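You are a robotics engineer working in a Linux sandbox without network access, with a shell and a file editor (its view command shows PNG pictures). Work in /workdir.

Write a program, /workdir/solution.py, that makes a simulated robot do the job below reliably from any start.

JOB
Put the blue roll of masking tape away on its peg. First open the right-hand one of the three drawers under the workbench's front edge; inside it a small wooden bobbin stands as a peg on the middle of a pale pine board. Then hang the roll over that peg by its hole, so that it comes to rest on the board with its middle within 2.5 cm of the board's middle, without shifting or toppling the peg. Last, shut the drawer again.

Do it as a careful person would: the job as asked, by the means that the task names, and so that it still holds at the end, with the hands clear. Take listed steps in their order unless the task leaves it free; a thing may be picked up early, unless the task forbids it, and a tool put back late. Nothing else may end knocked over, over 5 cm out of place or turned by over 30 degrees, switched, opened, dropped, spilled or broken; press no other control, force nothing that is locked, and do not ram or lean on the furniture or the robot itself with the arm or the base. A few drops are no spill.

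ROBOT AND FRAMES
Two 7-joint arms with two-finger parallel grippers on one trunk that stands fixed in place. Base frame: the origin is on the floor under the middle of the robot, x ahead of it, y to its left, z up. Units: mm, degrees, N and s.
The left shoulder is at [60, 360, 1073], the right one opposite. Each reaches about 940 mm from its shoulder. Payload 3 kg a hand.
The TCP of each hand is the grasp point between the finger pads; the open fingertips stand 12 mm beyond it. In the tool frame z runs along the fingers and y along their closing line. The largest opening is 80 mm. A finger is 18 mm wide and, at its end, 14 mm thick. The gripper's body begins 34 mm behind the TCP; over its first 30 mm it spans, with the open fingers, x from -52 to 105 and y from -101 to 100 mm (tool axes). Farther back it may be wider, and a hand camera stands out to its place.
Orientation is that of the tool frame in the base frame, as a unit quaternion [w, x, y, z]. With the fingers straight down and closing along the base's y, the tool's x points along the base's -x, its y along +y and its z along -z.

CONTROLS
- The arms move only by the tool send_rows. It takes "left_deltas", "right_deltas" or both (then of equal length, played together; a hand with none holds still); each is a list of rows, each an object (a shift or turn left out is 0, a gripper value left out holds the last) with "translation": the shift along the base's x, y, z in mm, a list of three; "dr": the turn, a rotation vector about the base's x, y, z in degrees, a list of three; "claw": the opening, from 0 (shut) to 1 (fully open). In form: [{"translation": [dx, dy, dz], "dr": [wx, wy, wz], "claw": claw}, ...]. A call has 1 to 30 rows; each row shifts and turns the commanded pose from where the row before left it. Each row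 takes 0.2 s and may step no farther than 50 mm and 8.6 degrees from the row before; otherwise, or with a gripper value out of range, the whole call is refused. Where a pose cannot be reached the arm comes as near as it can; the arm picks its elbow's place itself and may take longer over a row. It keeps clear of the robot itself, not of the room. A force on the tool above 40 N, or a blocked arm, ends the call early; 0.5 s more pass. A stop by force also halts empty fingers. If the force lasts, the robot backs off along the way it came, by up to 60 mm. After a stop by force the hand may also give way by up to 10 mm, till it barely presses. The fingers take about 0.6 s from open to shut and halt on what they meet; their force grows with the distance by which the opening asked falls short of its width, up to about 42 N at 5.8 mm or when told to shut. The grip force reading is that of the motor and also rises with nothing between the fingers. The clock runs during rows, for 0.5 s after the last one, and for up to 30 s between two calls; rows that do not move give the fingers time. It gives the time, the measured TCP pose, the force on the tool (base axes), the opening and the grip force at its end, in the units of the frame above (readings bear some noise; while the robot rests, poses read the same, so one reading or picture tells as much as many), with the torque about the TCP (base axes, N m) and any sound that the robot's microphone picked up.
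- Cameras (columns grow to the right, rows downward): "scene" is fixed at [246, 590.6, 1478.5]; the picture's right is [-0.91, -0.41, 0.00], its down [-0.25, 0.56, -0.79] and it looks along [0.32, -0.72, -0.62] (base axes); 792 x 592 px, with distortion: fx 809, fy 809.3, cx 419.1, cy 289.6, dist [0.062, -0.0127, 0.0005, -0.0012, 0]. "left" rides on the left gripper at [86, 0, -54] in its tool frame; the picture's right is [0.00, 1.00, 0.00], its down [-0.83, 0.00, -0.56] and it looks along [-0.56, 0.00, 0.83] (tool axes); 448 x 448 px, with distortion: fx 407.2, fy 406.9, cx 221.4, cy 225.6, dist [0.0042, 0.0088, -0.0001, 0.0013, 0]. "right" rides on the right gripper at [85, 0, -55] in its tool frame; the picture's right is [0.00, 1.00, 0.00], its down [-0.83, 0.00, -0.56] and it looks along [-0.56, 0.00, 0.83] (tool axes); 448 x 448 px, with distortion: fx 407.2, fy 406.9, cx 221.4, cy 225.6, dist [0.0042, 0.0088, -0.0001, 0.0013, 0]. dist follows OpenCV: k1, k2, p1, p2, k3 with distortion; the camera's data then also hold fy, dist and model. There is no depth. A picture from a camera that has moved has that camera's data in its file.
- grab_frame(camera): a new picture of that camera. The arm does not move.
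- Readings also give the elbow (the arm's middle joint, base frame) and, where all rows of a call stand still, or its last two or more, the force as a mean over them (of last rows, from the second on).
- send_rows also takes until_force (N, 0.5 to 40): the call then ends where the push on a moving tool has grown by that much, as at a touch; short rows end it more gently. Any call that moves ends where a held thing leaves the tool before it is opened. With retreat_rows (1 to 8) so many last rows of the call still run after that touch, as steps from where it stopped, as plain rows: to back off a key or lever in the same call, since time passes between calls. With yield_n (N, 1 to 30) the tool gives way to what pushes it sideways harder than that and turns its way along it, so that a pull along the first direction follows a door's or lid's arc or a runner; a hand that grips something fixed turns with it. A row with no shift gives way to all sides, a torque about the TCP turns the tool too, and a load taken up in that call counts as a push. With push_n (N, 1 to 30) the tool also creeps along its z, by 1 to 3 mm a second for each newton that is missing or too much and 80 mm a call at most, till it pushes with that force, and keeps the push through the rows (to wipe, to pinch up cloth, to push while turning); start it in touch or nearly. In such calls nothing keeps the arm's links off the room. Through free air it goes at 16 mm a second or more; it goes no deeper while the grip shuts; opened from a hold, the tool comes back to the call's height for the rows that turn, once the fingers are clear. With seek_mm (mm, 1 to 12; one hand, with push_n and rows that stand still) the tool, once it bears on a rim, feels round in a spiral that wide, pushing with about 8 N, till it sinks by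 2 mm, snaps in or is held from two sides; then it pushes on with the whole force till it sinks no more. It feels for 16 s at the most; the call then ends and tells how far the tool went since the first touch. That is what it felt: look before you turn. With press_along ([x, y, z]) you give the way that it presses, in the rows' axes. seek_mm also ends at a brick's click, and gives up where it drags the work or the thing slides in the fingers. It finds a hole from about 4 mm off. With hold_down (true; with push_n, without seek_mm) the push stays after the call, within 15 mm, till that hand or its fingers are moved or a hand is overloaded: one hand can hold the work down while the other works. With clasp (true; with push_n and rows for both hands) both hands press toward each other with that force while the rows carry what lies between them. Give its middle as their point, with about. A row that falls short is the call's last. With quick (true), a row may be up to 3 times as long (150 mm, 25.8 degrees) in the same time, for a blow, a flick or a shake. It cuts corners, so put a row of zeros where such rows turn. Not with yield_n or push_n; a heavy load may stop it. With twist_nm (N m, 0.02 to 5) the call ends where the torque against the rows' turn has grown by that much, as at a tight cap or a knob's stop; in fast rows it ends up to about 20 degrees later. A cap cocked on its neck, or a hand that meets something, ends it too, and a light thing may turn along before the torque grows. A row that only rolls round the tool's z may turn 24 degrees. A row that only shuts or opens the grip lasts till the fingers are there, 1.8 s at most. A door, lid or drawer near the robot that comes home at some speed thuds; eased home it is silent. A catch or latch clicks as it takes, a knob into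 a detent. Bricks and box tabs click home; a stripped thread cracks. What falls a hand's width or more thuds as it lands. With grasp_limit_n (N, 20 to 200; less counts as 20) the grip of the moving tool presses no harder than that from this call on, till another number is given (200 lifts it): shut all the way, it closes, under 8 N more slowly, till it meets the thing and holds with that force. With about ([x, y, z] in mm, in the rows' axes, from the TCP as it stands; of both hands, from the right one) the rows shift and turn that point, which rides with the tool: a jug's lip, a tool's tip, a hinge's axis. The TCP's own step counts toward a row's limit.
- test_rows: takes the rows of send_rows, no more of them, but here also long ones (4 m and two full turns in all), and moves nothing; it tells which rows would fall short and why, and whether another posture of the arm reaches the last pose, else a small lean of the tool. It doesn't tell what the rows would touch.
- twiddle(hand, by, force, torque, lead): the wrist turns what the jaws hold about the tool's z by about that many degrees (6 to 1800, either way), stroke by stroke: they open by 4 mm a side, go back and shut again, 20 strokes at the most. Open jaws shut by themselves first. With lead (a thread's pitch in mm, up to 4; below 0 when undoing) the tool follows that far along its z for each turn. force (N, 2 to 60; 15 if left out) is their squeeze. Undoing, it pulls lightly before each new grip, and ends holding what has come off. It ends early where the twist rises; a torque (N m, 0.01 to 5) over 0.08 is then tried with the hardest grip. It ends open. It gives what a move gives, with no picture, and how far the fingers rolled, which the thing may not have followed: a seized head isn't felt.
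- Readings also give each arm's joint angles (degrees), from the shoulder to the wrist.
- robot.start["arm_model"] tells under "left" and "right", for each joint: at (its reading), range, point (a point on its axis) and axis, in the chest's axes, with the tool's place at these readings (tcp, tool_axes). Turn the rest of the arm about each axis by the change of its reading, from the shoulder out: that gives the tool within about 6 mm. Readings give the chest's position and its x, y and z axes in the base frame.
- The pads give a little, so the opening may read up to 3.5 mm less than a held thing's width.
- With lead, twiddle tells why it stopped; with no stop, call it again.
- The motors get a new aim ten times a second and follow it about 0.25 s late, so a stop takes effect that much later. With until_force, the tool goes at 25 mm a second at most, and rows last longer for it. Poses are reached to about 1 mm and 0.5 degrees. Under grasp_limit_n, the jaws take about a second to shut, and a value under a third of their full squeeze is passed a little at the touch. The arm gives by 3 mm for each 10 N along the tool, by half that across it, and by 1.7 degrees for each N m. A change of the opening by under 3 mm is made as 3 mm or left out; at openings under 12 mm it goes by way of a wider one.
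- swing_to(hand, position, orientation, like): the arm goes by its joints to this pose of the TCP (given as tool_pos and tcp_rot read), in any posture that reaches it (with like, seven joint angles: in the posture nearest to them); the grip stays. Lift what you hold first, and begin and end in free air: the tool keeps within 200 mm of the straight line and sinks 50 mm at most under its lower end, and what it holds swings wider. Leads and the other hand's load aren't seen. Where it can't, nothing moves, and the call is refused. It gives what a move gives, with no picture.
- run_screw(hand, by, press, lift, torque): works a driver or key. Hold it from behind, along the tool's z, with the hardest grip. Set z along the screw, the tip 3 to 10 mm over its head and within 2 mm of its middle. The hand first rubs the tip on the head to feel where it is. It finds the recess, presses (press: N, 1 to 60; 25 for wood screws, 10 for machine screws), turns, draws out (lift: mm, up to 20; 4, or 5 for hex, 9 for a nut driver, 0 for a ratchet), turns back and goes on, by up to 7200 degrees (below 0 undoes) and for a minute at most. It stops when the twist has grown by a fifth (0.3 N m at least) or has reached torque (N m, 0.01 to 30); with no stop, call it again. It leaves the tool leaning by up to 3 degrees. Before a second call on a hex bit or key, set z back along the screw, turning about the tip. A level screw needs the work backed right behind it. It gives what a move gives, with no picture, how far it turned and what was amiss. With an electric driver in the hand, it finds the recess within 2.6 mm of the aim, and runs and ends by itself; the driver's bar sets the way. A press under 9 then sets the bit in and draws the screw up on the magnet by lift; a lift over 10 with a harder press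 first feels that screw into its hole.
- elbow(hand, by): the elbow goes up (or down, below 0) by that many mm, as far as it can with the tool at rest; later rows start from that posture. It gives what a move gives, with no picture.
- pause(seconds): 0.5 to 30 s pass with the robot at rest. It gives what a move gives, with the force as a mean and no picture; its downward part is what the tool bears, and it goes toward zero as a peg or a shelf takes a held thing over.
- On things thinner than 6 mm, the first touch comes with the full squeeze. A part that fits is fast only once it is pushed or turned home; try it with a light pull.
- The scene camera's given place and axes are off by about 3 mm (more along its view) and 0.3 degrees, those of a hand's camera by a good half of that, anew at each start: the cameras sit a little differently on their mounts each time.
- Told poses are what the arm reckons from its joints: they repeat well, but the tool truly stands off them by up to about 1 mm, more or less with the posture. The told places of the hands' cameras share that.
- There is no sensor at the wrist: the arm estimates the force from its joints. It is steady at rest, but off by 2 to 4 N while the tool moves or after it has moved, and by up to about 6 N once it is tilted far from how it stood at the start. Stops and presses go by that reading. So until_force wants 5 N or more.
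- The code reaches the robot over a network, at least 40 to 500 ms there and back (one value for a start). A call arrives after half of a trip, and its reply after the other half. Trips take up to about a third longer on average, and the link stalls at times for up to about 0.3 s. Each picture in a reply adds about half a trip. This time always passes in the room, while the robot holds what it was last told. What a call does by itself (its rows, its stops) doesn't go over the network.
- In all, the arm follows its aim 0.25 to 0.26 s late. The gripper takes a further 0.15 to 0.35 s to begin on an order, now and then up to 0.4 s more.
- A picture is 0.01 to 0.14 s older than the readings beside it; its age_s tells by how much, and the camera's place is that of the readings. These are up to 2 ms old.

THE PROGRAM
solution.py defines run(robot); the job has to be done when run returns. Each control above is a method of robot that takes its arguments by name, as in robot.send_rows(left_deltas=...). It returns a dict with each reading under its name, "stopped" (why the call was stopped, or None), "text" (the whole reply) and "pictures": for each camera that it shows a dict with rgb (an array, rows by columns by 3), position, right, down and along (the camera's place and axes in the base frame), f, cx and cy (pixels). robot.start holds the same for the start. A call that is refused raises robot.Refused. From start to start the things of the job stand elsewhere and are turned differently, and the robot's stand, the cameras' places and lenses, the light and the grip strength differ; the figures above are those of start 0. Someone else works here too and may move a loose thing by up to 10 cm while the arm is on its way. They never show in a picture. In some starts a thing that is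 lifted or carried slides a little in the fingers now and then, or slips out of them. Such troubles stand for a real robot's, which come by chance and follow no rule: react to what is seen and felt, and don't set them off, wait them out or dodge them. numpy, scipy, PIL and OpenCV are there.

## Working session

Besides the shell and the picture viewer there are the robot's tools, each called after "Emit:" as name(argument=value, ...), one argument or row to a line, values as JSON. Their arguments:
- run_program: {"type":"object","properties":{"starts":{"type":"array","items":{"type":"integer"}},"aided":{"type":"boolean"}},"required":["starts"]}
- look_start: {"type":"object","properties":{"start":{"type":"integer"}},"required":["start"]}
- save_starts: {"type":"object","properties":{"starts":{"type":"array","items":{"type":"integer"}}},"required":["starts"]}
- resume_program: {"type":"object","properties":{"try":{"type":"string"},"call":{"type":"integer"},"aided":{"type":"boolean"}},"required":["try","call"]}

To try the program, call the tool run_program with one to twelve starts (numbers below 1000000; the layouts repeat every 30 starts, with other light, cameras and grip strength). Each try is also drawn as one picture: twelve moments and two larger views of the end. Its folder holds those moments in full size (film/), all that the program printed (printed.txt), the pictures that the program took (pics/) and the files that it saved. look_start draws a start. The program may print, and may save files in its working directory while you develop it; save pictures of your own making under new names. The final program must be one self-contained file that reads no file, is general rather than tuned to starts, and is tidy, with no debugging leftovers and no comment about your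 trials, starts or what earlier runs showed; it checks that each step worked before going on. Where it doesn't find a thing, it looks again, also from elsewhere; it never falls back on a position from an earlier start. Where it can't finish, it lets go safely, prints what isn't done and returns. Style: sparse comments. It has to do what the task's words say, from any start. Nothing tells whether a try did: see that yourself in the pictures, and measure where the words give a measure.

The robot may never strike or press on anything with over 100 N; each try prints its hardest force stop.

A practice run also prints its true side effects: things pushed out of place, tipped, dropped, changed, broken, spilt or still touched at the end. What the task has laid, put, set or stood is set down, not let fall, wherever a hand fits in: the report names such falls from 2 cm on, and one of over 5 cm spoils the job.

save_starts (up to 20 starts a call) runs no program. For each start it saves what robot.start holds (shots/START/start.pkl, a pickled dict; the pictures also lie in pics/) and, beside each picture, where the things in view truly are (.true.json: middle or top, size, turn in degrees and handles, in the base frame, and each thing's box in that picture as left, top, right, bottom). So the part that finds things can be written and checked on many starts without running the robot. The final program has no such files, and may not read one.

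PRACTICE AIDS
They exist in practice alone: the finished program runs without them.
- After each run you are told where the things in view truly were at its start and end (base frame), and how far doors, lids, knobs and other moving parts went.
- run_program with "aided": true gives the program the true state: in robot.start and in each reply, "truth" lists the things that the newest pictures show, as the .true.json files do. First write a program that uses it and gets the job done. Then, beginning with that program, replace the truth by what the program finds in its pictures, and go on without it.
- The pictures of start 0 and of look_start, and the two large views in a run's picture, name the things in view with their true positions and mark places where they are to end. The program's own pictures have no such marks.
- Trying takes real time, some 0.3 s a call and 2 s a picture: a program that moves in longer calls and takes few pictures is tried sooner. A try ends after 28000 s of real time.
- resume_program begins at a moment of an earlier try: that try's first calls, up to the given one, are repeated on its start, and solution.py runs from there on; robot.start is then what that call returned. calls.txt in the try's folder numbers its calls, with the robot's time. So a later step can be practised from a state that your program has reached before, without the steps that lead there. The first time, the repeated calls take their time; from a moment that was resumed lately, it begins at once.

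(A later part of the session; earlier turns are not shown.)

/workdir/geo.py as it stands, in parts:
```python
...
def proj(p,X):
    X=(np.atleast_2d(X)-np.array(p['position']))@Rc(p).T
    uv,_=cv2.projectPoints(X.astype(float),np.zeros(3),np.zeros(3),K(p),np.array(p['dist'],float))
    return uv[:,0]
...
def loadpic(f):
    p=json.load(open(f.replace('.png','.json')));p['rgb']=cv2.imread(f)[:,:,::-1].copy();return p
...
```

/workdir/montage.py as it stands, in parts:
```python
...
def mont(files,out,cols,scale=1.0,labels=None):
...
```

View /workdir/v/a.png

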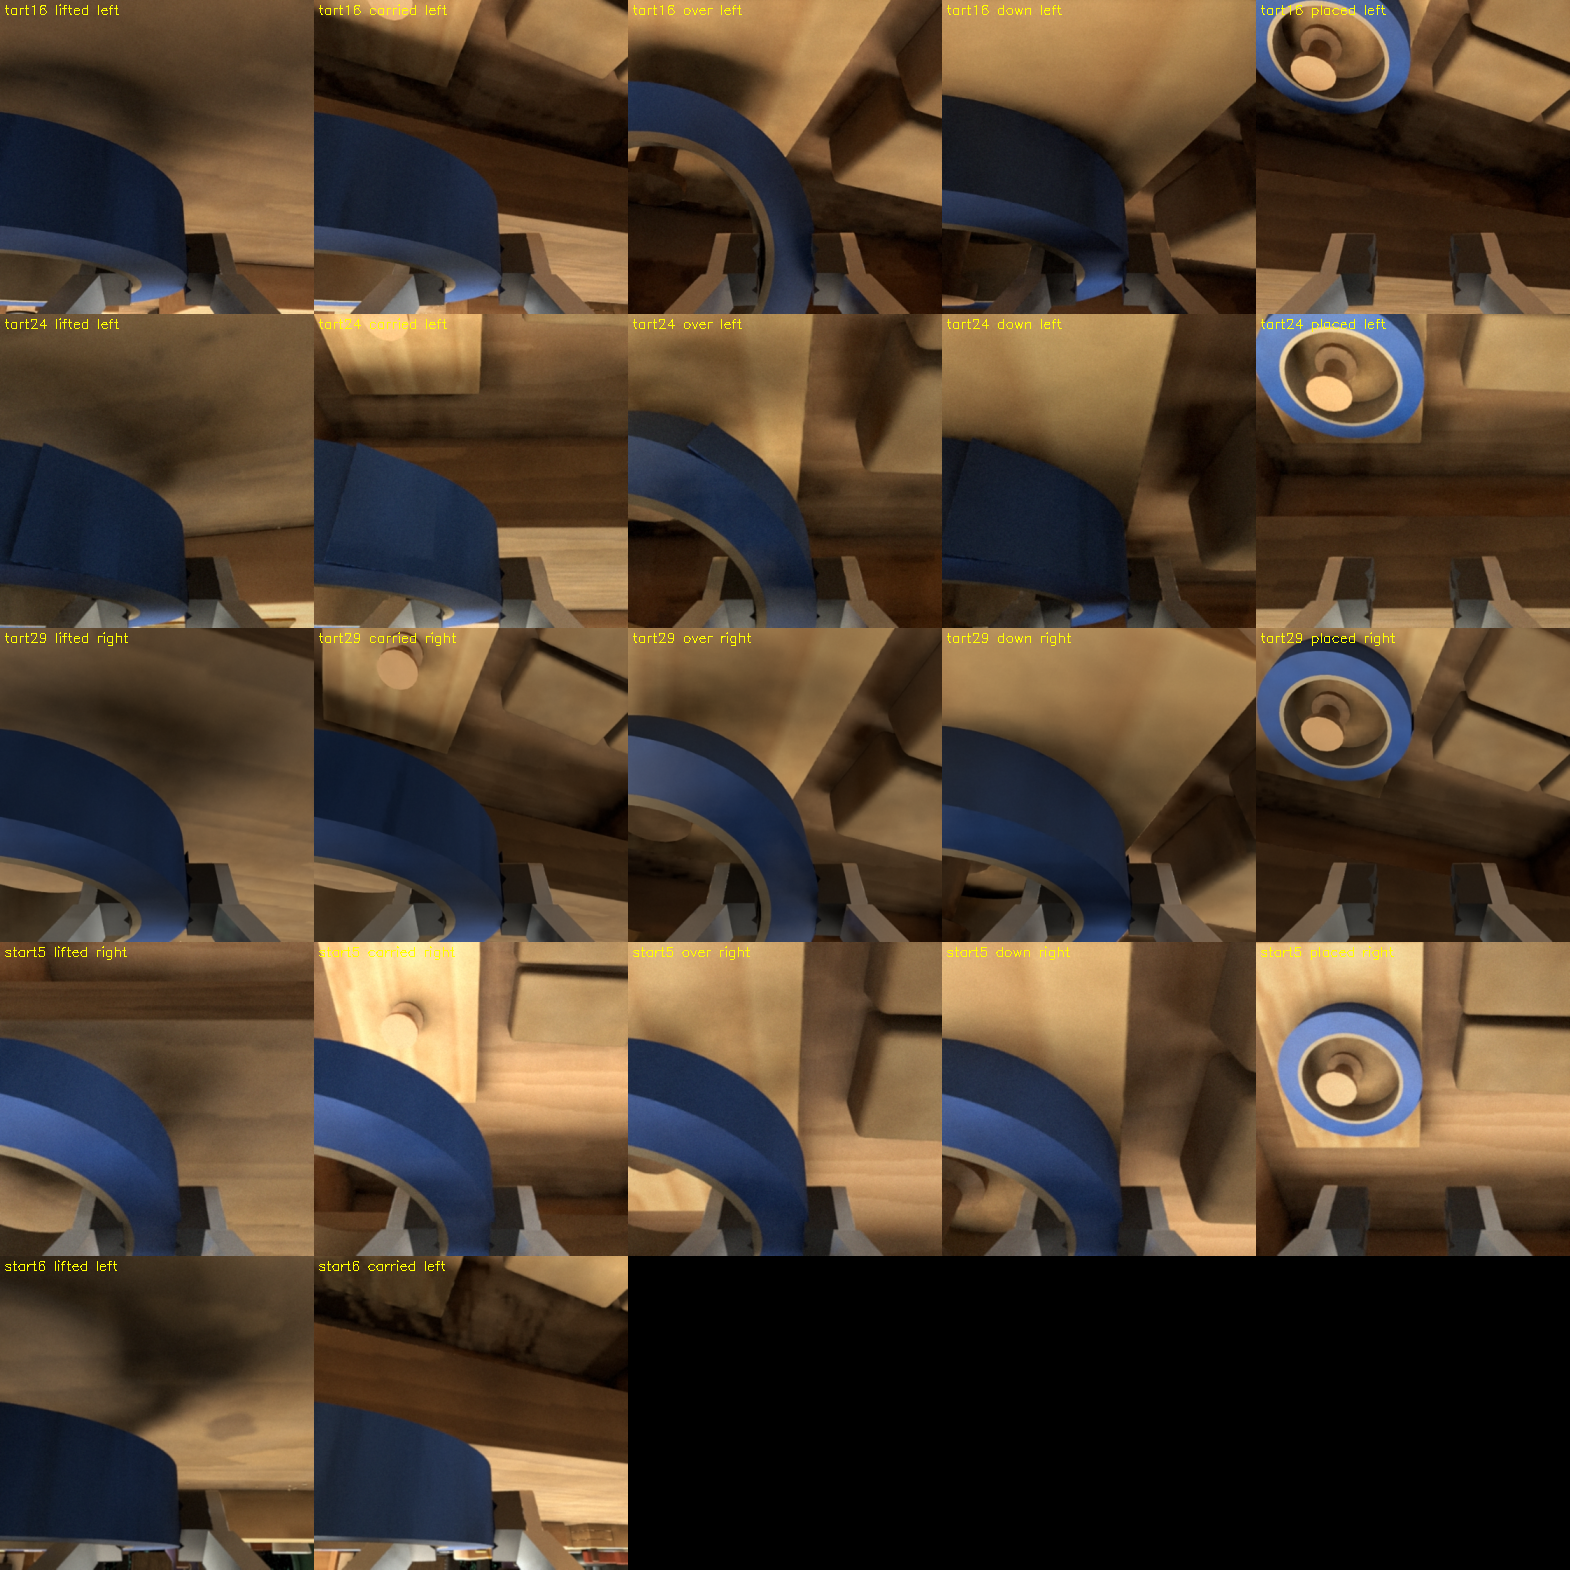

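Emit:
run_program(
  starts=[17],
  aided=true,
)

```text
start 17: the program ran to its end; ended at 18 s after 11 calls; force stops 0; side effects: none; picture: runs/006_start17/film.png
truly, at the start (base frame, mm): right bench drawer middle [926.0, -12.0, 708.0], slid to 0.0 (shut 0.0, open 359.0); masking tape middle [897.0, 135.0, 868.0], turned -70.0 degrees
truly, at the end (base frame, mm): right bench drawer middle [926.0, -12.0, 708.0], slid to 0.0 (shut 0.0, open 359.0); masking tape middle [897.0, 135.0, 868.0], turned -70.0 degrees
truly, parts that move: right bench drawer slides from 0 (shut) to 359 (open) mm: 0 at the start, 0 to 0 on the way, 0 at the end
[array([ 43.7268517 ,  29.07814763,   1.50240495, 101.66035184,
       122.77085208,  57.15968445,  94.83479059]), array([ 65.09842159,  30.95481681, -23.69356962, 102.83921118,
       129.50501149,  64.78413207,  99.86092939]), array([ 22.68840581,  32.026876  ,  26.78560962, 100.52956226,
       116.03237159,  48.79870597,  90.25924946])]
POSE [519.0, -250.8, 1052.9] [[0.826793136822172, -0.5625059426760708, -0.0004163626518697283], [0.0004163626518697283, 0.0013521777468173957, -0.9999989991282406], [0.5625059426760708, 0.8267921359504128, 0.0013521777468173957]]
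[array([ 43.72642508,  29.07791647,   1.50172087, 101.65719349,
       122.76825498,  57.1586813 ,   4.83882722]), array([ 65.09769221,  30.95470506, -23.69447148, 102.83601848,
       129.50273298,  64.783215  ,   9.8645983 ]), array([ 22.68827054,  32.02645074,  26.78512699, 100.52647273,
       116.02940358,  48.7977192 ,   0.26378841])]
POSE [518.6, -250.0, 1053.1] [[-0.5619158434745405, -0.8271906307041167, 0.0024990653495592374], [-0.0024990653495592374, -0.0013235050091266187, -0.9999960014954408], [0.8271906307041167, -0.5619198419790998, -0.0013235050091266187]]
[array([  43.72782959,   29.07369008,    1.50326001,  101.6644515 ,
        122.77213261,   57.15819456, -175.16586409]), array([  65.10031025,   30.9500483 ,  -23.69303498,  102.84319849,
        129.5048986 ,   64.78184654, -170.14004592]), array([  22.68850031,   32.02237421,   26.78671427,  100.53369893,
        116.03505127,   48.79806689, -179.74138238])]
POSE [519.1, -250.1, 1052.8] [[0.5603359118851434, 0.8282632483351436, -0.0019124092555806715], [-0.0005861254308422437, -0.0019124092555806715, -0.9999979995719083], [-0.8282652487632353, 0.5603359118851433, -0.0005861254308422437]]
```

```bash
cd /workdir; python3 -c "
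from geo import *;from montage import mont;import glob,re
ims=[]
L=[l for l in open('runs/006_start17/printed.txt') if l.startswith('POSE')]
for i,(f,l) in enumerate(zip(sorted(glob.glob('runs/006_start17/pics/*right.png'))[1:],L)):
    v=np.array(re.findall(r'-?\d+\.\d+(?:e-?\d+)?',l),float);t=v[:3];R=v[3:].reshape(3,3)
    p=loadpic(f)
    A,Z=np.meshgrid(np.arange(-120,120,.4),np.arange(-200,40,.4))
    P=np.stack([A,A*0,Z],-1) if i==0 else np.stack([A*0+(9 if i==1 else -52),A,Z],-1)
    print((np.array(p['position'])-t)@R)
    uv=proj(p,P.reshape(-1,3)@R.T+t).reshape(*A.shape,2).astype(np.float32)
    a=cv2.remap(p['rgb'][:,:,::-1],uv[...,0],uv[...,1],cv2.INTER_CUBIC)
    a[::50,::5]=(0,255,0);a[::5,::50]=(0,255,0);a[500,::2]=(0,0,255);a[::2,300]=(0,0,255);a[250,::2]=(255,0,0)
    ims.append(a)
mont(ims,'v/a.png',3,1)
"
```

```text
[ -0.1 329.9 -50.1]
[329.   -0.4 -50.4]
[-329.6   -0.6  -49.7]
```

View /workdir/v/a.png

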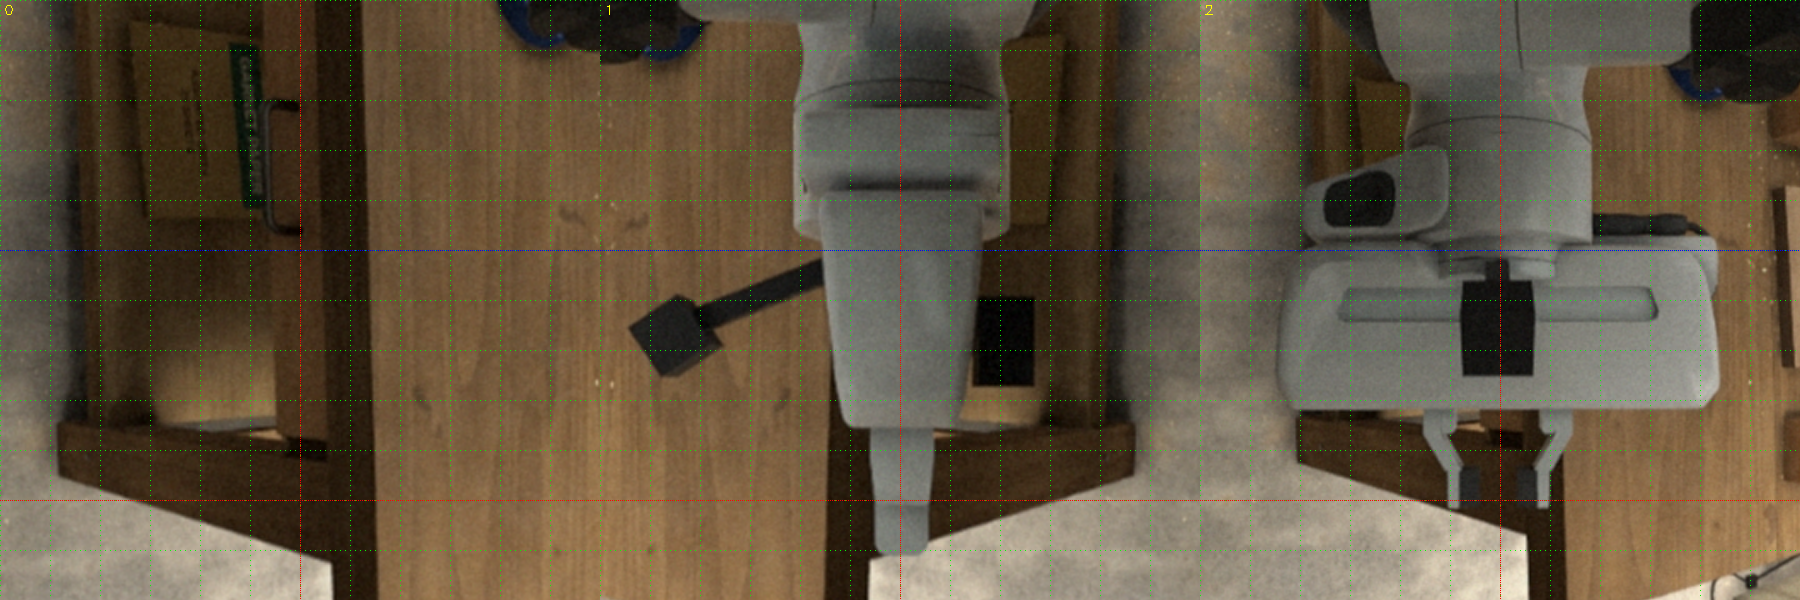

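```bash
cd /workdir && ls && ls runs parts v | head -120 && cat parts/a_head.py parts/c_arm.py
```

```text
base_exp.py
exp1.py
geo.py
kin.py
montage.py
parts
pics
runs
shots
showlog.py
solution.py
start0
summ.py
tplan.py
v
parts:
a_head.py
c_arm.py
d_job0.py

runs:
003_start17
004_start0
004_start16
004_start24
004_start7
005_start1
005_start16
005_start2
005_start23
005_start24
005_start26
005_start29
005_start3
005_start5
005_start6
005_start7
005_start8
006_start17

v:
a.png
b.png
h.png
ha.png
hands.png
hb.png
hc.png
hd.png
r23.png
r24.png
r7.png
scene16.png
scene16b.png
"""Opens the right-hand bench drawer, hangs the blue roll on the peg in it and shuts the drawer.

Lengths are mm and angles degrees. The bench frame has its origin in the middle of the shut
drawer's handle bar, x into the bench, y to the left and z up; the drawer frame slides with the bar.
"""
from itertools import product

import cv2
import numpy as np
from scipy import ndimage
from scipy.optimize import least_squares
from scipy.spatial.transform import Rotation

X, Y, Z = np.eye(3)
DOWN = np.diag([-1.0, 1.0, -1.0])

TOP_Z, TOP_UNDER_Z, EDGE_X, END_Y = 138.0, 78.0, -6.0, -400.0
FACE_X, FACE_Y, FACE_LOW_Z, FACE_TOP_Z = 33.0, 240.0, -50.0, 70.0
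INNER_X, INNER_Y, WALL_Z, FLOOR_Z = 60.0, 217.0, 62.0, -46.0
POST_Y, BAR_R = 55.0, 5.0
BOARD_Z, BOARD_HALF = -21.0, (95.0, 65.0)
PEG_R, PEG_H = 15.0, 36.0
ROLL_R, CORE_R, HOLE_R, ROLL_H = 56.0, 41.0, 38.0, 25.0
STAND_X, STAND_Z = 160.0, 740.0
WIDE_OPEN, HALF_OPEN = 352.0, 176.0


class Trouble(Exception):
    """A step did not work."""


def turn(axis, degrees):
    x, y, z = axis
    cross = np.array([[0, -z, y], [z, 0, -x], [-y, x, 0]])
    a = np.radians(degrees)
    return np.eye(3) + np.sin(a) * cross + (1 - np.cos(a)) * cross @ cross


def rotvec(matrix):
    return Rotation.from_matrix(matrix).as_rotvec(degrees=True)


def rotmat(vector):
    return Rotation.from_rotvec(vector, degrees=True).as_matrix()


def norm(v):
    return np.linalg.norm(v, axis=-1)


class Pose:
    def __init__(self, p, R=np.eye(3)):
        self.p, self.R = np.array(p, float), R

    def __call__(self, points):
        return np.asarray(points) @ self.R.T + self.p

    def __matmul__(self, other):
        return Pose(self(other.p), self.R @ other.R)

    def inverse(self):
        return Pose(-self.p @ self.R, self.R.T)

    def local(self, points):
        return (np.asarray(points) - self.p) @ self.R

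    def shifted(self, by):
        return Pose(self.p + by, self.R)

    def at_height(self, z):
        return Pose([self.p[0], self.p[1], z], self.R)

    def way_to(self, other):
        return other.p - self.p, rotvec(other.R @ self.R.T)

    @property
    def yaw(self):
        return np.degrees(np.arctan2(self.R[1, 0], self.R[0, 0]))


def level(x, y, z, yaw):
    return Pose([x, y, z], turn(Z, yaw))


# Arms

HAND_BALLS = np.array([[0, y, -52, 19] for y in (-86, -45, 0, 45, 86)]
                      + [[0, y, -84, 30] for y in (-75, -38, 0, 38, 75)]
                      + [[-36, 0, -70, 20], [94, 0, -70, 19], [0, -60, -120, 35], [0, 60, -120, 35],
                         [0, 0, -125, 48], [0, 0, -185, 50], [0, 0, -245, 48]], float)


def gap_to_box(points, radii, low, high):
    out = np.maximum(np.array(low) - points, points - np.array(high))
    return (norm(np.maximum(out, 0)) + np.minimum(out.max(axis=1), 0) - radii).min()


class Arm:
    def __init__(self, robot, name, readings):
        self.robot, self.name, self.readings = robot, name, readings
        self.side = 1 if name == "left" else -1
        model = robot.start["arm_model"][name]
        chest = np.array(robot.start["chest position"])
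        self.zero = np.array(model["at"])
        self.low, self.high = np.array(model["range"]).T
        self.points = np.array(model["point"]) + chest
        self.axes = np.array(model["axis"]) / norm(model["axis"])[:, None]
        self.tool = Pose(model["tcp"] + chest, rotmat(rotvec(np.array(model["tool_axes"]).T)))

    def reading(self, what):
        return np.array(self.readings[f"{self.name}_{what}"], float)

    @property
    def pose(self):
        return Pose(self.reading("tool_pos"), Rotation.from_quat(np.roll(self.reading("tcp_rot"), -1)).as_matrix())

    @property
    def joints(self):
        return self.reading("joint angles")

    @property
    def force(self):
        return self.reading("contact_force")

    @property
    def width(self):
        return float(self.reading("grip_width"))

    def chain(self, q):
        R, t = np.eye(3), np.zeros(3)
        points, axes = [], []
        for point, axis, angle in zip(self.points, self.axes, q - self.zero):
            points.append(R @ point + t)
            axes.append(R @ axis)
            R = R @ turn(axis, angle)
            t = points[-1] - R @ point
        return Pose(t, R) @ self.tool, np.array(points), np.array(axes)

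    def solve(self, goal, q, rounds=40):
        """The joint angles near q that put the tool at goal, or None."""
        for _ in range(rounds):
            tool, points, axes = self.chain(q)
            shift, spin = tool.way_to(goal)
            miss = np.r_[shift / 300, np.radians(spin)]
            if np.abs(miss).max() < 2e-3:
                return q
            J = np.r_[np.cross(axes, tool.p - points).T / 300, axes.T]
            step = np.degrees(J.T @ np.linalg.solve(J @ J.T + 1e-3 * np.eye(6), miss))
            q = np.clip(q + step * min(1, 25 / np.abs(step).max()), self.low, self.high)
        return None

    def postures(self, goal):
        """Some elbow-up postures that reach goal."""
        wrist = goal([0, 0, -207]) - self.points[0]
        if norm(wrist) > 806:
            return []
        bearing = -self.side * np.degrees(np.arctan2(wrist[1], wrist[0]))
        found = []
        for swivel in (0, -25, 25):
            q = np.array([bearing - swivel, 20, swivel, 110, 0, 50, 0])
            for joint in (4, 5, 4, 5, 6):
                tool, _, axes = self.chain(q)
                column = 0 if joint == 6 else 2
                have, want = np.cross(axes[joint], [tool.R[:, column], goal.R[:, column]])
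                q[joint] += np.degrees(np.arctan2(np.cross(have, want) @ axes[joint], have @ want))
            middle = (self.low + self.high) / 2
            q = self.solve(goal, np.clip((q - middle + 180) % 360 - 180 + middle, self.low, self.high))
            if q is not None:
                found.append(q)
        return found

    def follow(self, q, poses):
        """The postures passed on straight moves from q through poses, or None."""
        passed = [q]
        for goal in poses:
            start = self.chain(q)[0]
            shift, spin = start.way_to(goal)
            n = int(max(norm(shift) / 50, norm(spin) / 12)) + 1
            for part in np.arange(1, n + 1) / n:
                q = self.solve(Pose(start.p + part * shift, rotmat(part * spin) @ start.R), q, 12)
                if q is None or np.abs(q - passed[-1]).max() > 40:
                    return None
                passed.append(q)
        return passed

    def balls(self, q):
        """The arm as spheres: their middles and radii."""
        tool, points, axes = self.chain(q)
        elbow, wrist = points[3], points[5]
        links = [elbow, wrist, wrist - 75 * self.side * axes[5], (elbow + 2 * wrist) / 3, (2 * elbow + wrist) / 3]
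        return np.r_[tool(HAND_BALLS[:, :3]), links], np.r_[HAND_BALLS[:, 3], 95, 58, 56, 65, 75]

    def slack(self, postures):
        """Degrees left to the nearest joint limit, or to the stretched elbow."""
        q = np.array(postures)
        return min((q - self.low).min(), (self.high - q).min(), q[:, 3].min() - 28)

    def call(self, control, **arguments):
        reply = getattr(self.robot, control)(**arguments)
        self.readings.update(reply)
        return reply["stopped"]

    def play(self, rows, **options):
        for i in range(0, len(rows), 30):
            stopped = self.call("send_rows", **{f"{self.name}_deltas": rows[i:i + 30]}, **options)
            if stopped:
                return stopped
        return None

    def try_move(self, *poses, step=35.0, **options):
        """Goes straight through poses; returns why it was stopped, if it was."""
        rows, start = [], self.pose
        for goal in poses:
            shift, spin = start.way_to(goal)
            n = int(max(norm(shift) / step, norm(spin) / 7)) + 1
            rows += [{"translation": (shift / n).tolist(), "dr": (spin / n).tolist()}] * n
            start = goal
        return self.play(rows, **options)

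    def move(self, *poses, **options):
        stopped = self.try_move(*poses, **options)
        if not stopped and norm(self.pose.p - poses[-1].p) > 8:
            stopped = "fell short"
        if stopped:
            raise Trouble(f"the {self.name} arm did not get through ({stopped})")

    def swing(self, q):
        goal = self.chain(q)[0]
        quaternion = np.roll(Rotation.from_matrix(goal.R).as_quat(), 1)
        stopped = self.call("swing_to", hand=self.name, position=goal.p.tolist(),
                            orientation=quaternion.tolist(), like=q.tolist())
        if stopped:
            raise Trouble(f"the {self.name} arm did not get through ({stopped})")

    def jaws(self, *widths):
        self.play([{"claw": float(np.clip(w / 80, 0, 1))} for w in widths])
```

```bash
cd /workdir && cat parts/d_job0.py && cat geo.py montage.py showlog.py tplan.py summ.py
```

```text
import json
HIGH_Z = TOP_Z + 190
WALL_R = (ROLL_R + HOLE_R) / 2

class Job:
    def __init__(self, robot):
        self.robot = robot
        self.readings = dict(robot.start)
        self.arms = [Arm(robot, name, self.readings) for name in ("left", "right")]
        self.bench = None
        self.opening = 0.0

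    def drawer(self, opening=None):
        return self.bench @ Pose(-X * (self.opening if opening is None else opening))

    def high(self, pose):
        return pose.at_height(self.bench.p[2] + HIGH_Z)

    def clearance(self, arm, postures, opening):
        balls = [arm.balls(q) for q in postures]
        points, radii = np.vstack([b[0] for b in balls]), np.hstack([b[1] for b in balls])
        on_bench = self.bench.local(points)
        in_drawer = on_bench + X * opening
        return min(gap_to_box(points, radii, [-220, -510, 0], [STAND_X, 510, STAND_Z]),
                   gap_to_box(points, radii + 85, [60, 360, 0], [60, 360, 1073]),
                   gap_to_box(points, radii + 85, [60, -360, 0], [60, -360, 1073]),
                   gap_to_box(on_bench, radii, [EDGE_X, END_Y, TOP_UNDER_Z], [900, 1400, TOP_Z]),
                   gap_to_box(on_bench, radii, [300, END_Y, TOP_Z], [900, 1400, TOP_Z + 42]),
                   gap_to_box(in_drawer, radii, [FACE_X, -FACE_Y, FACE_LOW_Z], [INNER_X, FACE_Y, FACE_TOP_Z]),
                   gap_to_box(in_drawer, radii, [FACE_X, INNER_Y, FACE_LOW_Z], [430, INNER_Y + 13, WALL_Z]),
                   gap_to_box(in_drawer, radii, [FACE_X, -INNER_Y - 13, FACE_LOW_Z], [430, -INNER_Y, WALL_Z]),
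                   gap_to_box(in_drawer, radii, [FACE_X, -INNER_Y, FACE_LOW_Z], [430, INNER_Y, BOARD_Z]))

    def choose(self, ways, opening):
        """ways: (cost, key, poses)"""
        best = None
        for (cost, key, poses), arm in product(sorted(ways, key=lambda way: way[0]), self.arms):
            if best and best[0] >= 55 - cost:
                break
            for q in arm.postures(poses[0]):
                passed = arm.follow(q, poses[1:])
                if passed is None:
                    continue
                slack, gap = arm.slack(passed), self.clearance(arm, passed, opening)
                score = min(slack, 30) + min(gap, 25) - cost - (abs(q[2]) + abs(q[6])) / 60
                if slack > 3 and gap > 4 and (not best or score > best[0]):
                    best = score, arm, q, key, slack, gap
        if not best:
            raise Trouble("no arm reaches there")
        print('choose', best[1].name, best[2].round(), str(best[3])[:14], 'slack %.0f gap %.0f' % best[4:])
        return best[1:4]

    def on_handle(self, opening, style):
        skew, roll = style
        pitch = np.clip(6 + 0.4 * opening, 6, 34)
        along = turn(Z, skew) @ X
        return self.drawer(opening) @ Pose([0, 0, 0], turn(Y, pitch) @ np.c_[np.cross(roll * Z, along), roll * Z, along])

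    def handle_way(self, opening, style):
        grip = self.on_handle(opening, style)
        if opening < 70:
            near = [self.on_handle(opening + 70, style), self.on_handle(opening + 25, style)]
        else:
            near = [grip @ Pose(-Z * 27)]
        return [self.high(near[0])] + near + [grip]

    def plan_handle(self, goal):
        styles = [(0, 1), (0, -1), (-20, 1), (20, -1), (-35, 1), (35, -1)]
        ways = [(abs(s[0]) / 5, s, self.handle_way(self.opening, s) + [self.on_handle(o, s) for o in np.linspace(self.opening, goal, 4)[1:]]) for s in styles]
        return self.choose(ways, min(goal, self.opening))

    def on_rim(self, opening, style):
        y, yaw = style
        return self.drawer(opening) @ Pose([(FACE_X + INNER_X) / 2, y, FACE_TOP_Z - 17], turn(Z, yaw) @ DOWN)

    def plan_rim(self, goal):
        ways = []
        for s in product((0, -100, 100), (90, -90)):
            a, b = self.on_rim(self.opening, s), self.on_rim(goal, s)
            ways.append((abs(s[0]) / 50, s, [self.high(a), a, b, self.high(b)]))
        return self.choose(ways, min(goal, self.opening))

    def plan_roll(self, roll, peg):
        side = 1 if self.bench.local(peg)[1] < 0 else -1
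        ways = []
        for lean, yaw, end_yaw in product((0, 12, 22, 29, 34), range(-90, 91, 15), (0, -20, 20)):
            grip = Pose([0, side * WALL_R, ROLL_H / 2 - 3], turn(Y, -lean) @ DOWN)
            pick = level(*roll, self.bench.yaw + yaw) @ grip
            place = level(*peg, self.bench.yaw + end_yaw) @ Pose([0, side * 8, ROLL_H / 2]) @ grip
            back = pick @ Pose(-Z * 90)
            z = pick.p[2] + 25
            ways.append((abs(lean - 12) / 4 + abs(yaw - end_yaw) / 15 + abs(end_yaw) / 5, (lean, yaw, end_yaw, grip, pick, place),
                         [self.high(back), back, pick, pick.at_height(z), self.shaft(place, peg).at_height(z), self.shaft(place, peg), place.shifted(Z * 48), place]))
        return self.choose(ways, self.opening)

    def shaft(self, place, peg):
        return place.shifted(Z * 48 - self.bench.R @ X * max(0, self.bench.local(peg)[0] - EDGE_X + ROLL_R + 20))

    def unload(self, arm):
        arm.try_move(arm.pose.shifted(arm.pose.R @ (arm.force @ arm.pose.R * [0.15, 0.15, 0.3])))

    def go_to(self, arm, pose):
        arm.swing(arm.postures(pose)[0])

    def park(self, arm):
        goal = Pose([400, arm.side * 480, 1130], DOWN)
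        if norm(arm.pose.p - goal.p) > 20:
            self.go_to(arm, goal)

    def start_with(self, arm, q):
        self.park(self.arms[arm is self.arms[0]])
        arm.swing(q)

    def look(self, tag, *cams):
        for c in cams:
            r = self.robot.grab_frame(camera=c)
            T = {t['name']: t for t in r['truth']}
            self.T.update(T)
            p = r['pictures'][c]
            self.log.append((tag, c, p, dict(self.T), {k: v for k, v in self.readings.items() if k not in ('pictures', 'truth')}))

    def drag(self, arm, place, goal):
        origin = self.opening + self.bench.local(arm.pose.p)[0]
        n = int(abs(goal - self.opening) / 65) + 1
        for opening in np.linspace(self.opening, goal, n + 1)[1:]:
            give = 0.12 * (arm.force @ self.bench.R) * [0, 1, 1]
            target = Pose(arm.pose.p + self.bench.R @ (give + X * (self.opening - opening)), place(opening).R)
            stopped = arm.try_move(target, step=10)
            self.opening = origin - self.bench.local(arm.pose.p)[0]
            if stopped:
                raise Trouble(stopped)

    def by_handle(self, goal):
        arm, q, style = self.plan_handle(goal)
        self.start_with(arm, q)
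        arm.jaws(40)
        way = self.handle_way(self.opening, style)
        arm.move(way[1])
        self.look('handle%d' % self.opening, arm.name)
        if len(way) > 3:
            arm.move(way.pop(2))
            self.look('close', arm.name)
        arm.move(*way[2:], step=10, until_force=12)
        arm.jaws(18, 0)
        self.drag(arm, lambda o: self.on_handle(o, style), max(goal, 10))
        if goal == 0:
            arm.try_move(arm.pose.shifted(self.bench.R @ X * 20), step=1.5, until_force=10)
            self.opening = 0
        self.unload(arm)
        arm.jaws(40)
        way = self.handle_way(self.opening, style)
        arm.move(*way[-2:0:-1], step=15)
        self.look('after%d' % self.opening, arm.name)
        arm.move(way[0])

    def by_rim(self, goal):
        arm, q, style = self.plan_rim(goal)
        self.start_with(arm, q)
        arm.jaws(60)
        grip = self.on_rim(self.opening, style)
        self.look('rim', arm.name)
        arm.move(grip.shifted(Z * 40))
        arm.move(grip, step=10, until_force=10)
        arm.jaws(38, 33, 28, 0)
        self.drag(arm, lambda o: self.on_rim(o, style), goal)
        self.unload(arm)
        arm.jaws(60)
        arm.move(self.high(arm.pose))

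    def run(self):
        self.log = []
        self.T = {t['name']: t for t in self.robot.start['truth']}
        for arm in self.arms:
            arm.move(arm.pose.at_height(1180), Pose([400, arm.side * 210, 1180], turn(Z, -arm.side * 15) @ DOWN))
        self.look('survey', 'left', 'right', 'scene')
        t = self.T['right bench drawer']; h = np.array(t['handles'][0]); c = np.array(t['centre'])
        self.bench = level(*h, np.degrees(np.arctan2(c[1] - h[1], c[0] - h[0])))
        self.by_handle(HALF_OPEN)
        self.by_rim(WIDE_OPEN)
        views = [self.drawer() @ Pose(p, DOWN) for p in ([170, 0, HIGH_Z], [220, -110, 190], [300, -110, 240])]
        arm, q, _ = self.choose([(0, 0, views)], self.opening)
        self.start_with(arm, q)
        arm.jaws(80)
        for v in views:
            arm.move(v)
            self.look('inside', arm.name)
        arm.move(self.high(arm.pose))
        b = self.T['beech bobbin']
        peg = np.array([*b['centre'][:2], b['foot_top_z'][0]])
        print('PEG', self.drawer().local(peg))
        for attempt in range(3):
            roll = np.array(self.T['masking tape']['centre'])
            arm, q, (lean, yaw, end_yaw, grip, pick, place) = self.plan_roll(roll, peg)
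            self.start_with(arm, q)
            arm.jaws(56)
            arm.move(pick @ Pose(-Z * 90))
            self.look('roll', arm.name)
            if norm(roll - self.T['masking tape']['centre']) > 3:
                print('MOVED', roll, self.T['masking tape']['centre'])
                continue
            arm.move(pick @ Pose(-Z * 35))
            self.look('roll2', arm.name)
            if norm(roll - self.T['masking tape']['centre']) < 3:
                break
            print('MOVED2', roll, self.T['masking tape']['centre'])
            arm.move(self.high(pick @ Pose(-Z * 90)))
        arm.move(pick, step=10, until_force=8)
        arm.jaws(28, 0)
        self.look('gripped', arm.name)
        z = pick.p[2] + 25
        arm.move(pick.at_height(z), step=10)
        self.look('lifted', arm.name)
        arm.move(place.at_height(z), step=20)
        self.look('carried', arm.name, 'scene')
        arm.move(place.shifted(Z * 48), step=20)
        self.look('over', arm.name)
        arm.move(place.shifted(Z * 7), step=6)
        arm.try_move(place.shifted(-Z * 6), step=1, until_force=5)
        self.look('down', arm.name)
        arm.jaws(27)
        arm.move(arm.pose.shifted(Z * 45), step=10)
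        arm.move(arm.pose.shifted(Z * 100 - self.bench.R @ X * 30))
        self.look('placed', arm.name)
        arm.move(self.high(arm.pose))
        self.by_rim(HALF_OPEN)
        self.by_handle(0)

def run(robot):
    import pickle
    np.set_printoptions(precision=1, suppress=True, linewidth=200)
    call = Arm.call
    out = open('moves.txt', 'w')
    def logged(self, control, **a):
        s = call(self, control, **a)
        print(self.readings['clock'], self.name, control, self.pose.p, 'F', self.force, 'w', self.width, 'q', self.joints.round(), s, [l for l in self.readings['text'].split('\n') if not l.startswith(('left', 'right', 'chest', 'clock'))], file=out)
        return s
    Arm.call = logged
    job = Job(robot)
    try:
        job.run()
    finally:
        out.close()
        pickle.dump(job.log, open('log.pkl', 'wb'))
import json,pickle,numpy as np,cv2
def load(s):
    d=pickle.load(open(f'shots/{s}/start.pkl','rb'))
    T={t['name']:t for t in json.load(open(f'shots/{s}/pics/000_scene.true.json'))['things']}
    return d,T
def frame(T):
    t=T['right bench drawer'];h=np.array(t['handles'][0]);c=np.array(t['centre'])
    a=np.arctan2(c[1]-h[1],c[0]-h[0])
    R=np.array([[np.cos(a),-np.sin(a),0],[np.sin(a),np.cos(a),0],[0,0,1]])
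    return h,R,np.degrees(a)
def K(p): return np.array([[p['f'],0,p['cx']],[0,p.get('fy',p['f']),p['cy']],[0,0,1.]])
def Rc(p): return np.array([p['right'],p['down'],p['along']],float)
def proj(p,X):
    X=(np.atleast_2d(X)-np.array(p['position']))@Rc(p).T
    uv,_=cv2.projectPoints(X.astype(float),np.zeros(3),np.zeros(3),K(p),np.array(p['dist'],float))
    return uv[:,0]
def ray(p,uv):
    n=cv2.undistortPoints(np.array(uv,float).reshape(-1,1,2),K(p),np.array(p['dist'],float))[:,0]
    return np.c_[n,np.ones(len(n))]@Rc(p)
def onplane(p,uv,n,o):
    r=ray(p,uv);c=np.array(p['position']);n=np.array(n,float)
    return c+r*((o-c@n)/(r@n))[:,None]
def onz(p,uv,z): return onplane(p,uv,[0,0,1],z)
def loadpic(f):
    p=json.load(open(f.replace('.png','.json')));p['rgb']=cv2.imread(f)[:,:,::-1].copy();return p
np.set_printoptions(precision=1,suppress=True,linewidth=160)
import sys,cv2,numpy as np
def mont(files,out,cols,scale=1.0,labels=None):
    ims=[]
    for i,f in enumerate(files):
        im=cv2.imread(f) if isinstance(f,str) else f.copy()
        im=cv2.resize(im,None,fx=scale,fy=scale,interpolation=cv2.INTER_AREA)
        t=labels[i] if labels else (f[-40:] if isinstance(f,str) else str(i))
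        cv2.putText(im,t,(4,14),0,0.45,(0,255,255),1)
        ims.append(im)
    h=max(i.shape[0] for i in ims);w=max(i.shape[1] for i in ims)
    rows=(len(ims)+cols-1)//cols
    M=np.zeros((rows*h,cols*w,3),np.uint8)
    for k,im in enumerate(ims):
        M[k//cols*h:k//cols*h+im.shape[0],k%cols*w:k%cols*w+im.shape[1]]=im
    cv2.imwrite(out,M)
if __name__=='__main__':
    mont(sys.argv[4:],sys.argv[1],int(sys.argv[2]),float(sys.argv[3]))
import pickle,sys,numpy as np
from montage import mont
ims=[];lab=[]
tags=sys.argv[1].split(',')
for r in sys.argv[4:]:
    for tag,c,p,*_ in pickle.load(open(r+'/log.pkl','rb')):
        if c!='scene' and (tags==['all'] or tag in tags): ims.append(p['rgb'][:,:,::-1]);lab.append(r[-6:]+' '+tag+' '+c)
mont(ims,'v/a.png',int(sys.argv[2]),float(sys.argv[3]),lab)
import geo,time,types,sys
from solution import *
for s in range(30):
    d,T=geo.load(s);h,R,a=geo.frame(T)
    j=Job(types.SimpleNamespace(start=d));j.bench=level(*h,a)
    print('==',s,h,round(a));t=time.time()
    for o,f in ((0,lambda:j.plan_handle(HALF_OPEN)),(HALF_OPEN,lambda:j.plan_rim(WIDE_OPEN)),(WIDE_OPEN,lambda:j.plan_roll(np.array(T['masking tape']['centre']),j.drawer()([230,-111,BOARD_Z]))),(HALF_OPEN,lambda:j.plan_handle(0))):
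        j.opening=o
        try:f()
        except Trouble as e: print('FAIL',e)
    print('   t %.1f'%(time.time()-t))
import json,pickle,glob,sys
names=set()
for s in sorted(int(p.split('/')[1]) for p in glob.glob('shots/*')):
    d=pickle.load(open(f'shots/{s}/start.pkl','rb'))
    T={t['name']:t for t in json.load(open(f'shots/{s}/pics/000_scene.true.json'))['things']}
    names|=set(T)
    print(s,'L',d['left_tool_pos'],'R',d['right_tool_pos'],'cam',d['pictures']['scene']['position'],d['pictures']['scene']['along'],d['pictures']['scene']['f'],d['chest position'])
    for n,t in T.items():
        if 'drawer' in n: print('    ',n,t['centre'],t.get('handles'),t.get('axis'),t.get('shut_open'),t['now'],t.get('box'))
        if 'tape' in n: print('    ',n,t['centre'],t['size'],t['foot_top_z'],t['tilt'],t.get('box'))
print(names)
```

```bash
cd /workdir && python showlog.py survey 6 0.7 runs/005_start{1,2,3,5,6,7,8,16,23,24,26,29}
```

```text
(no output)
```

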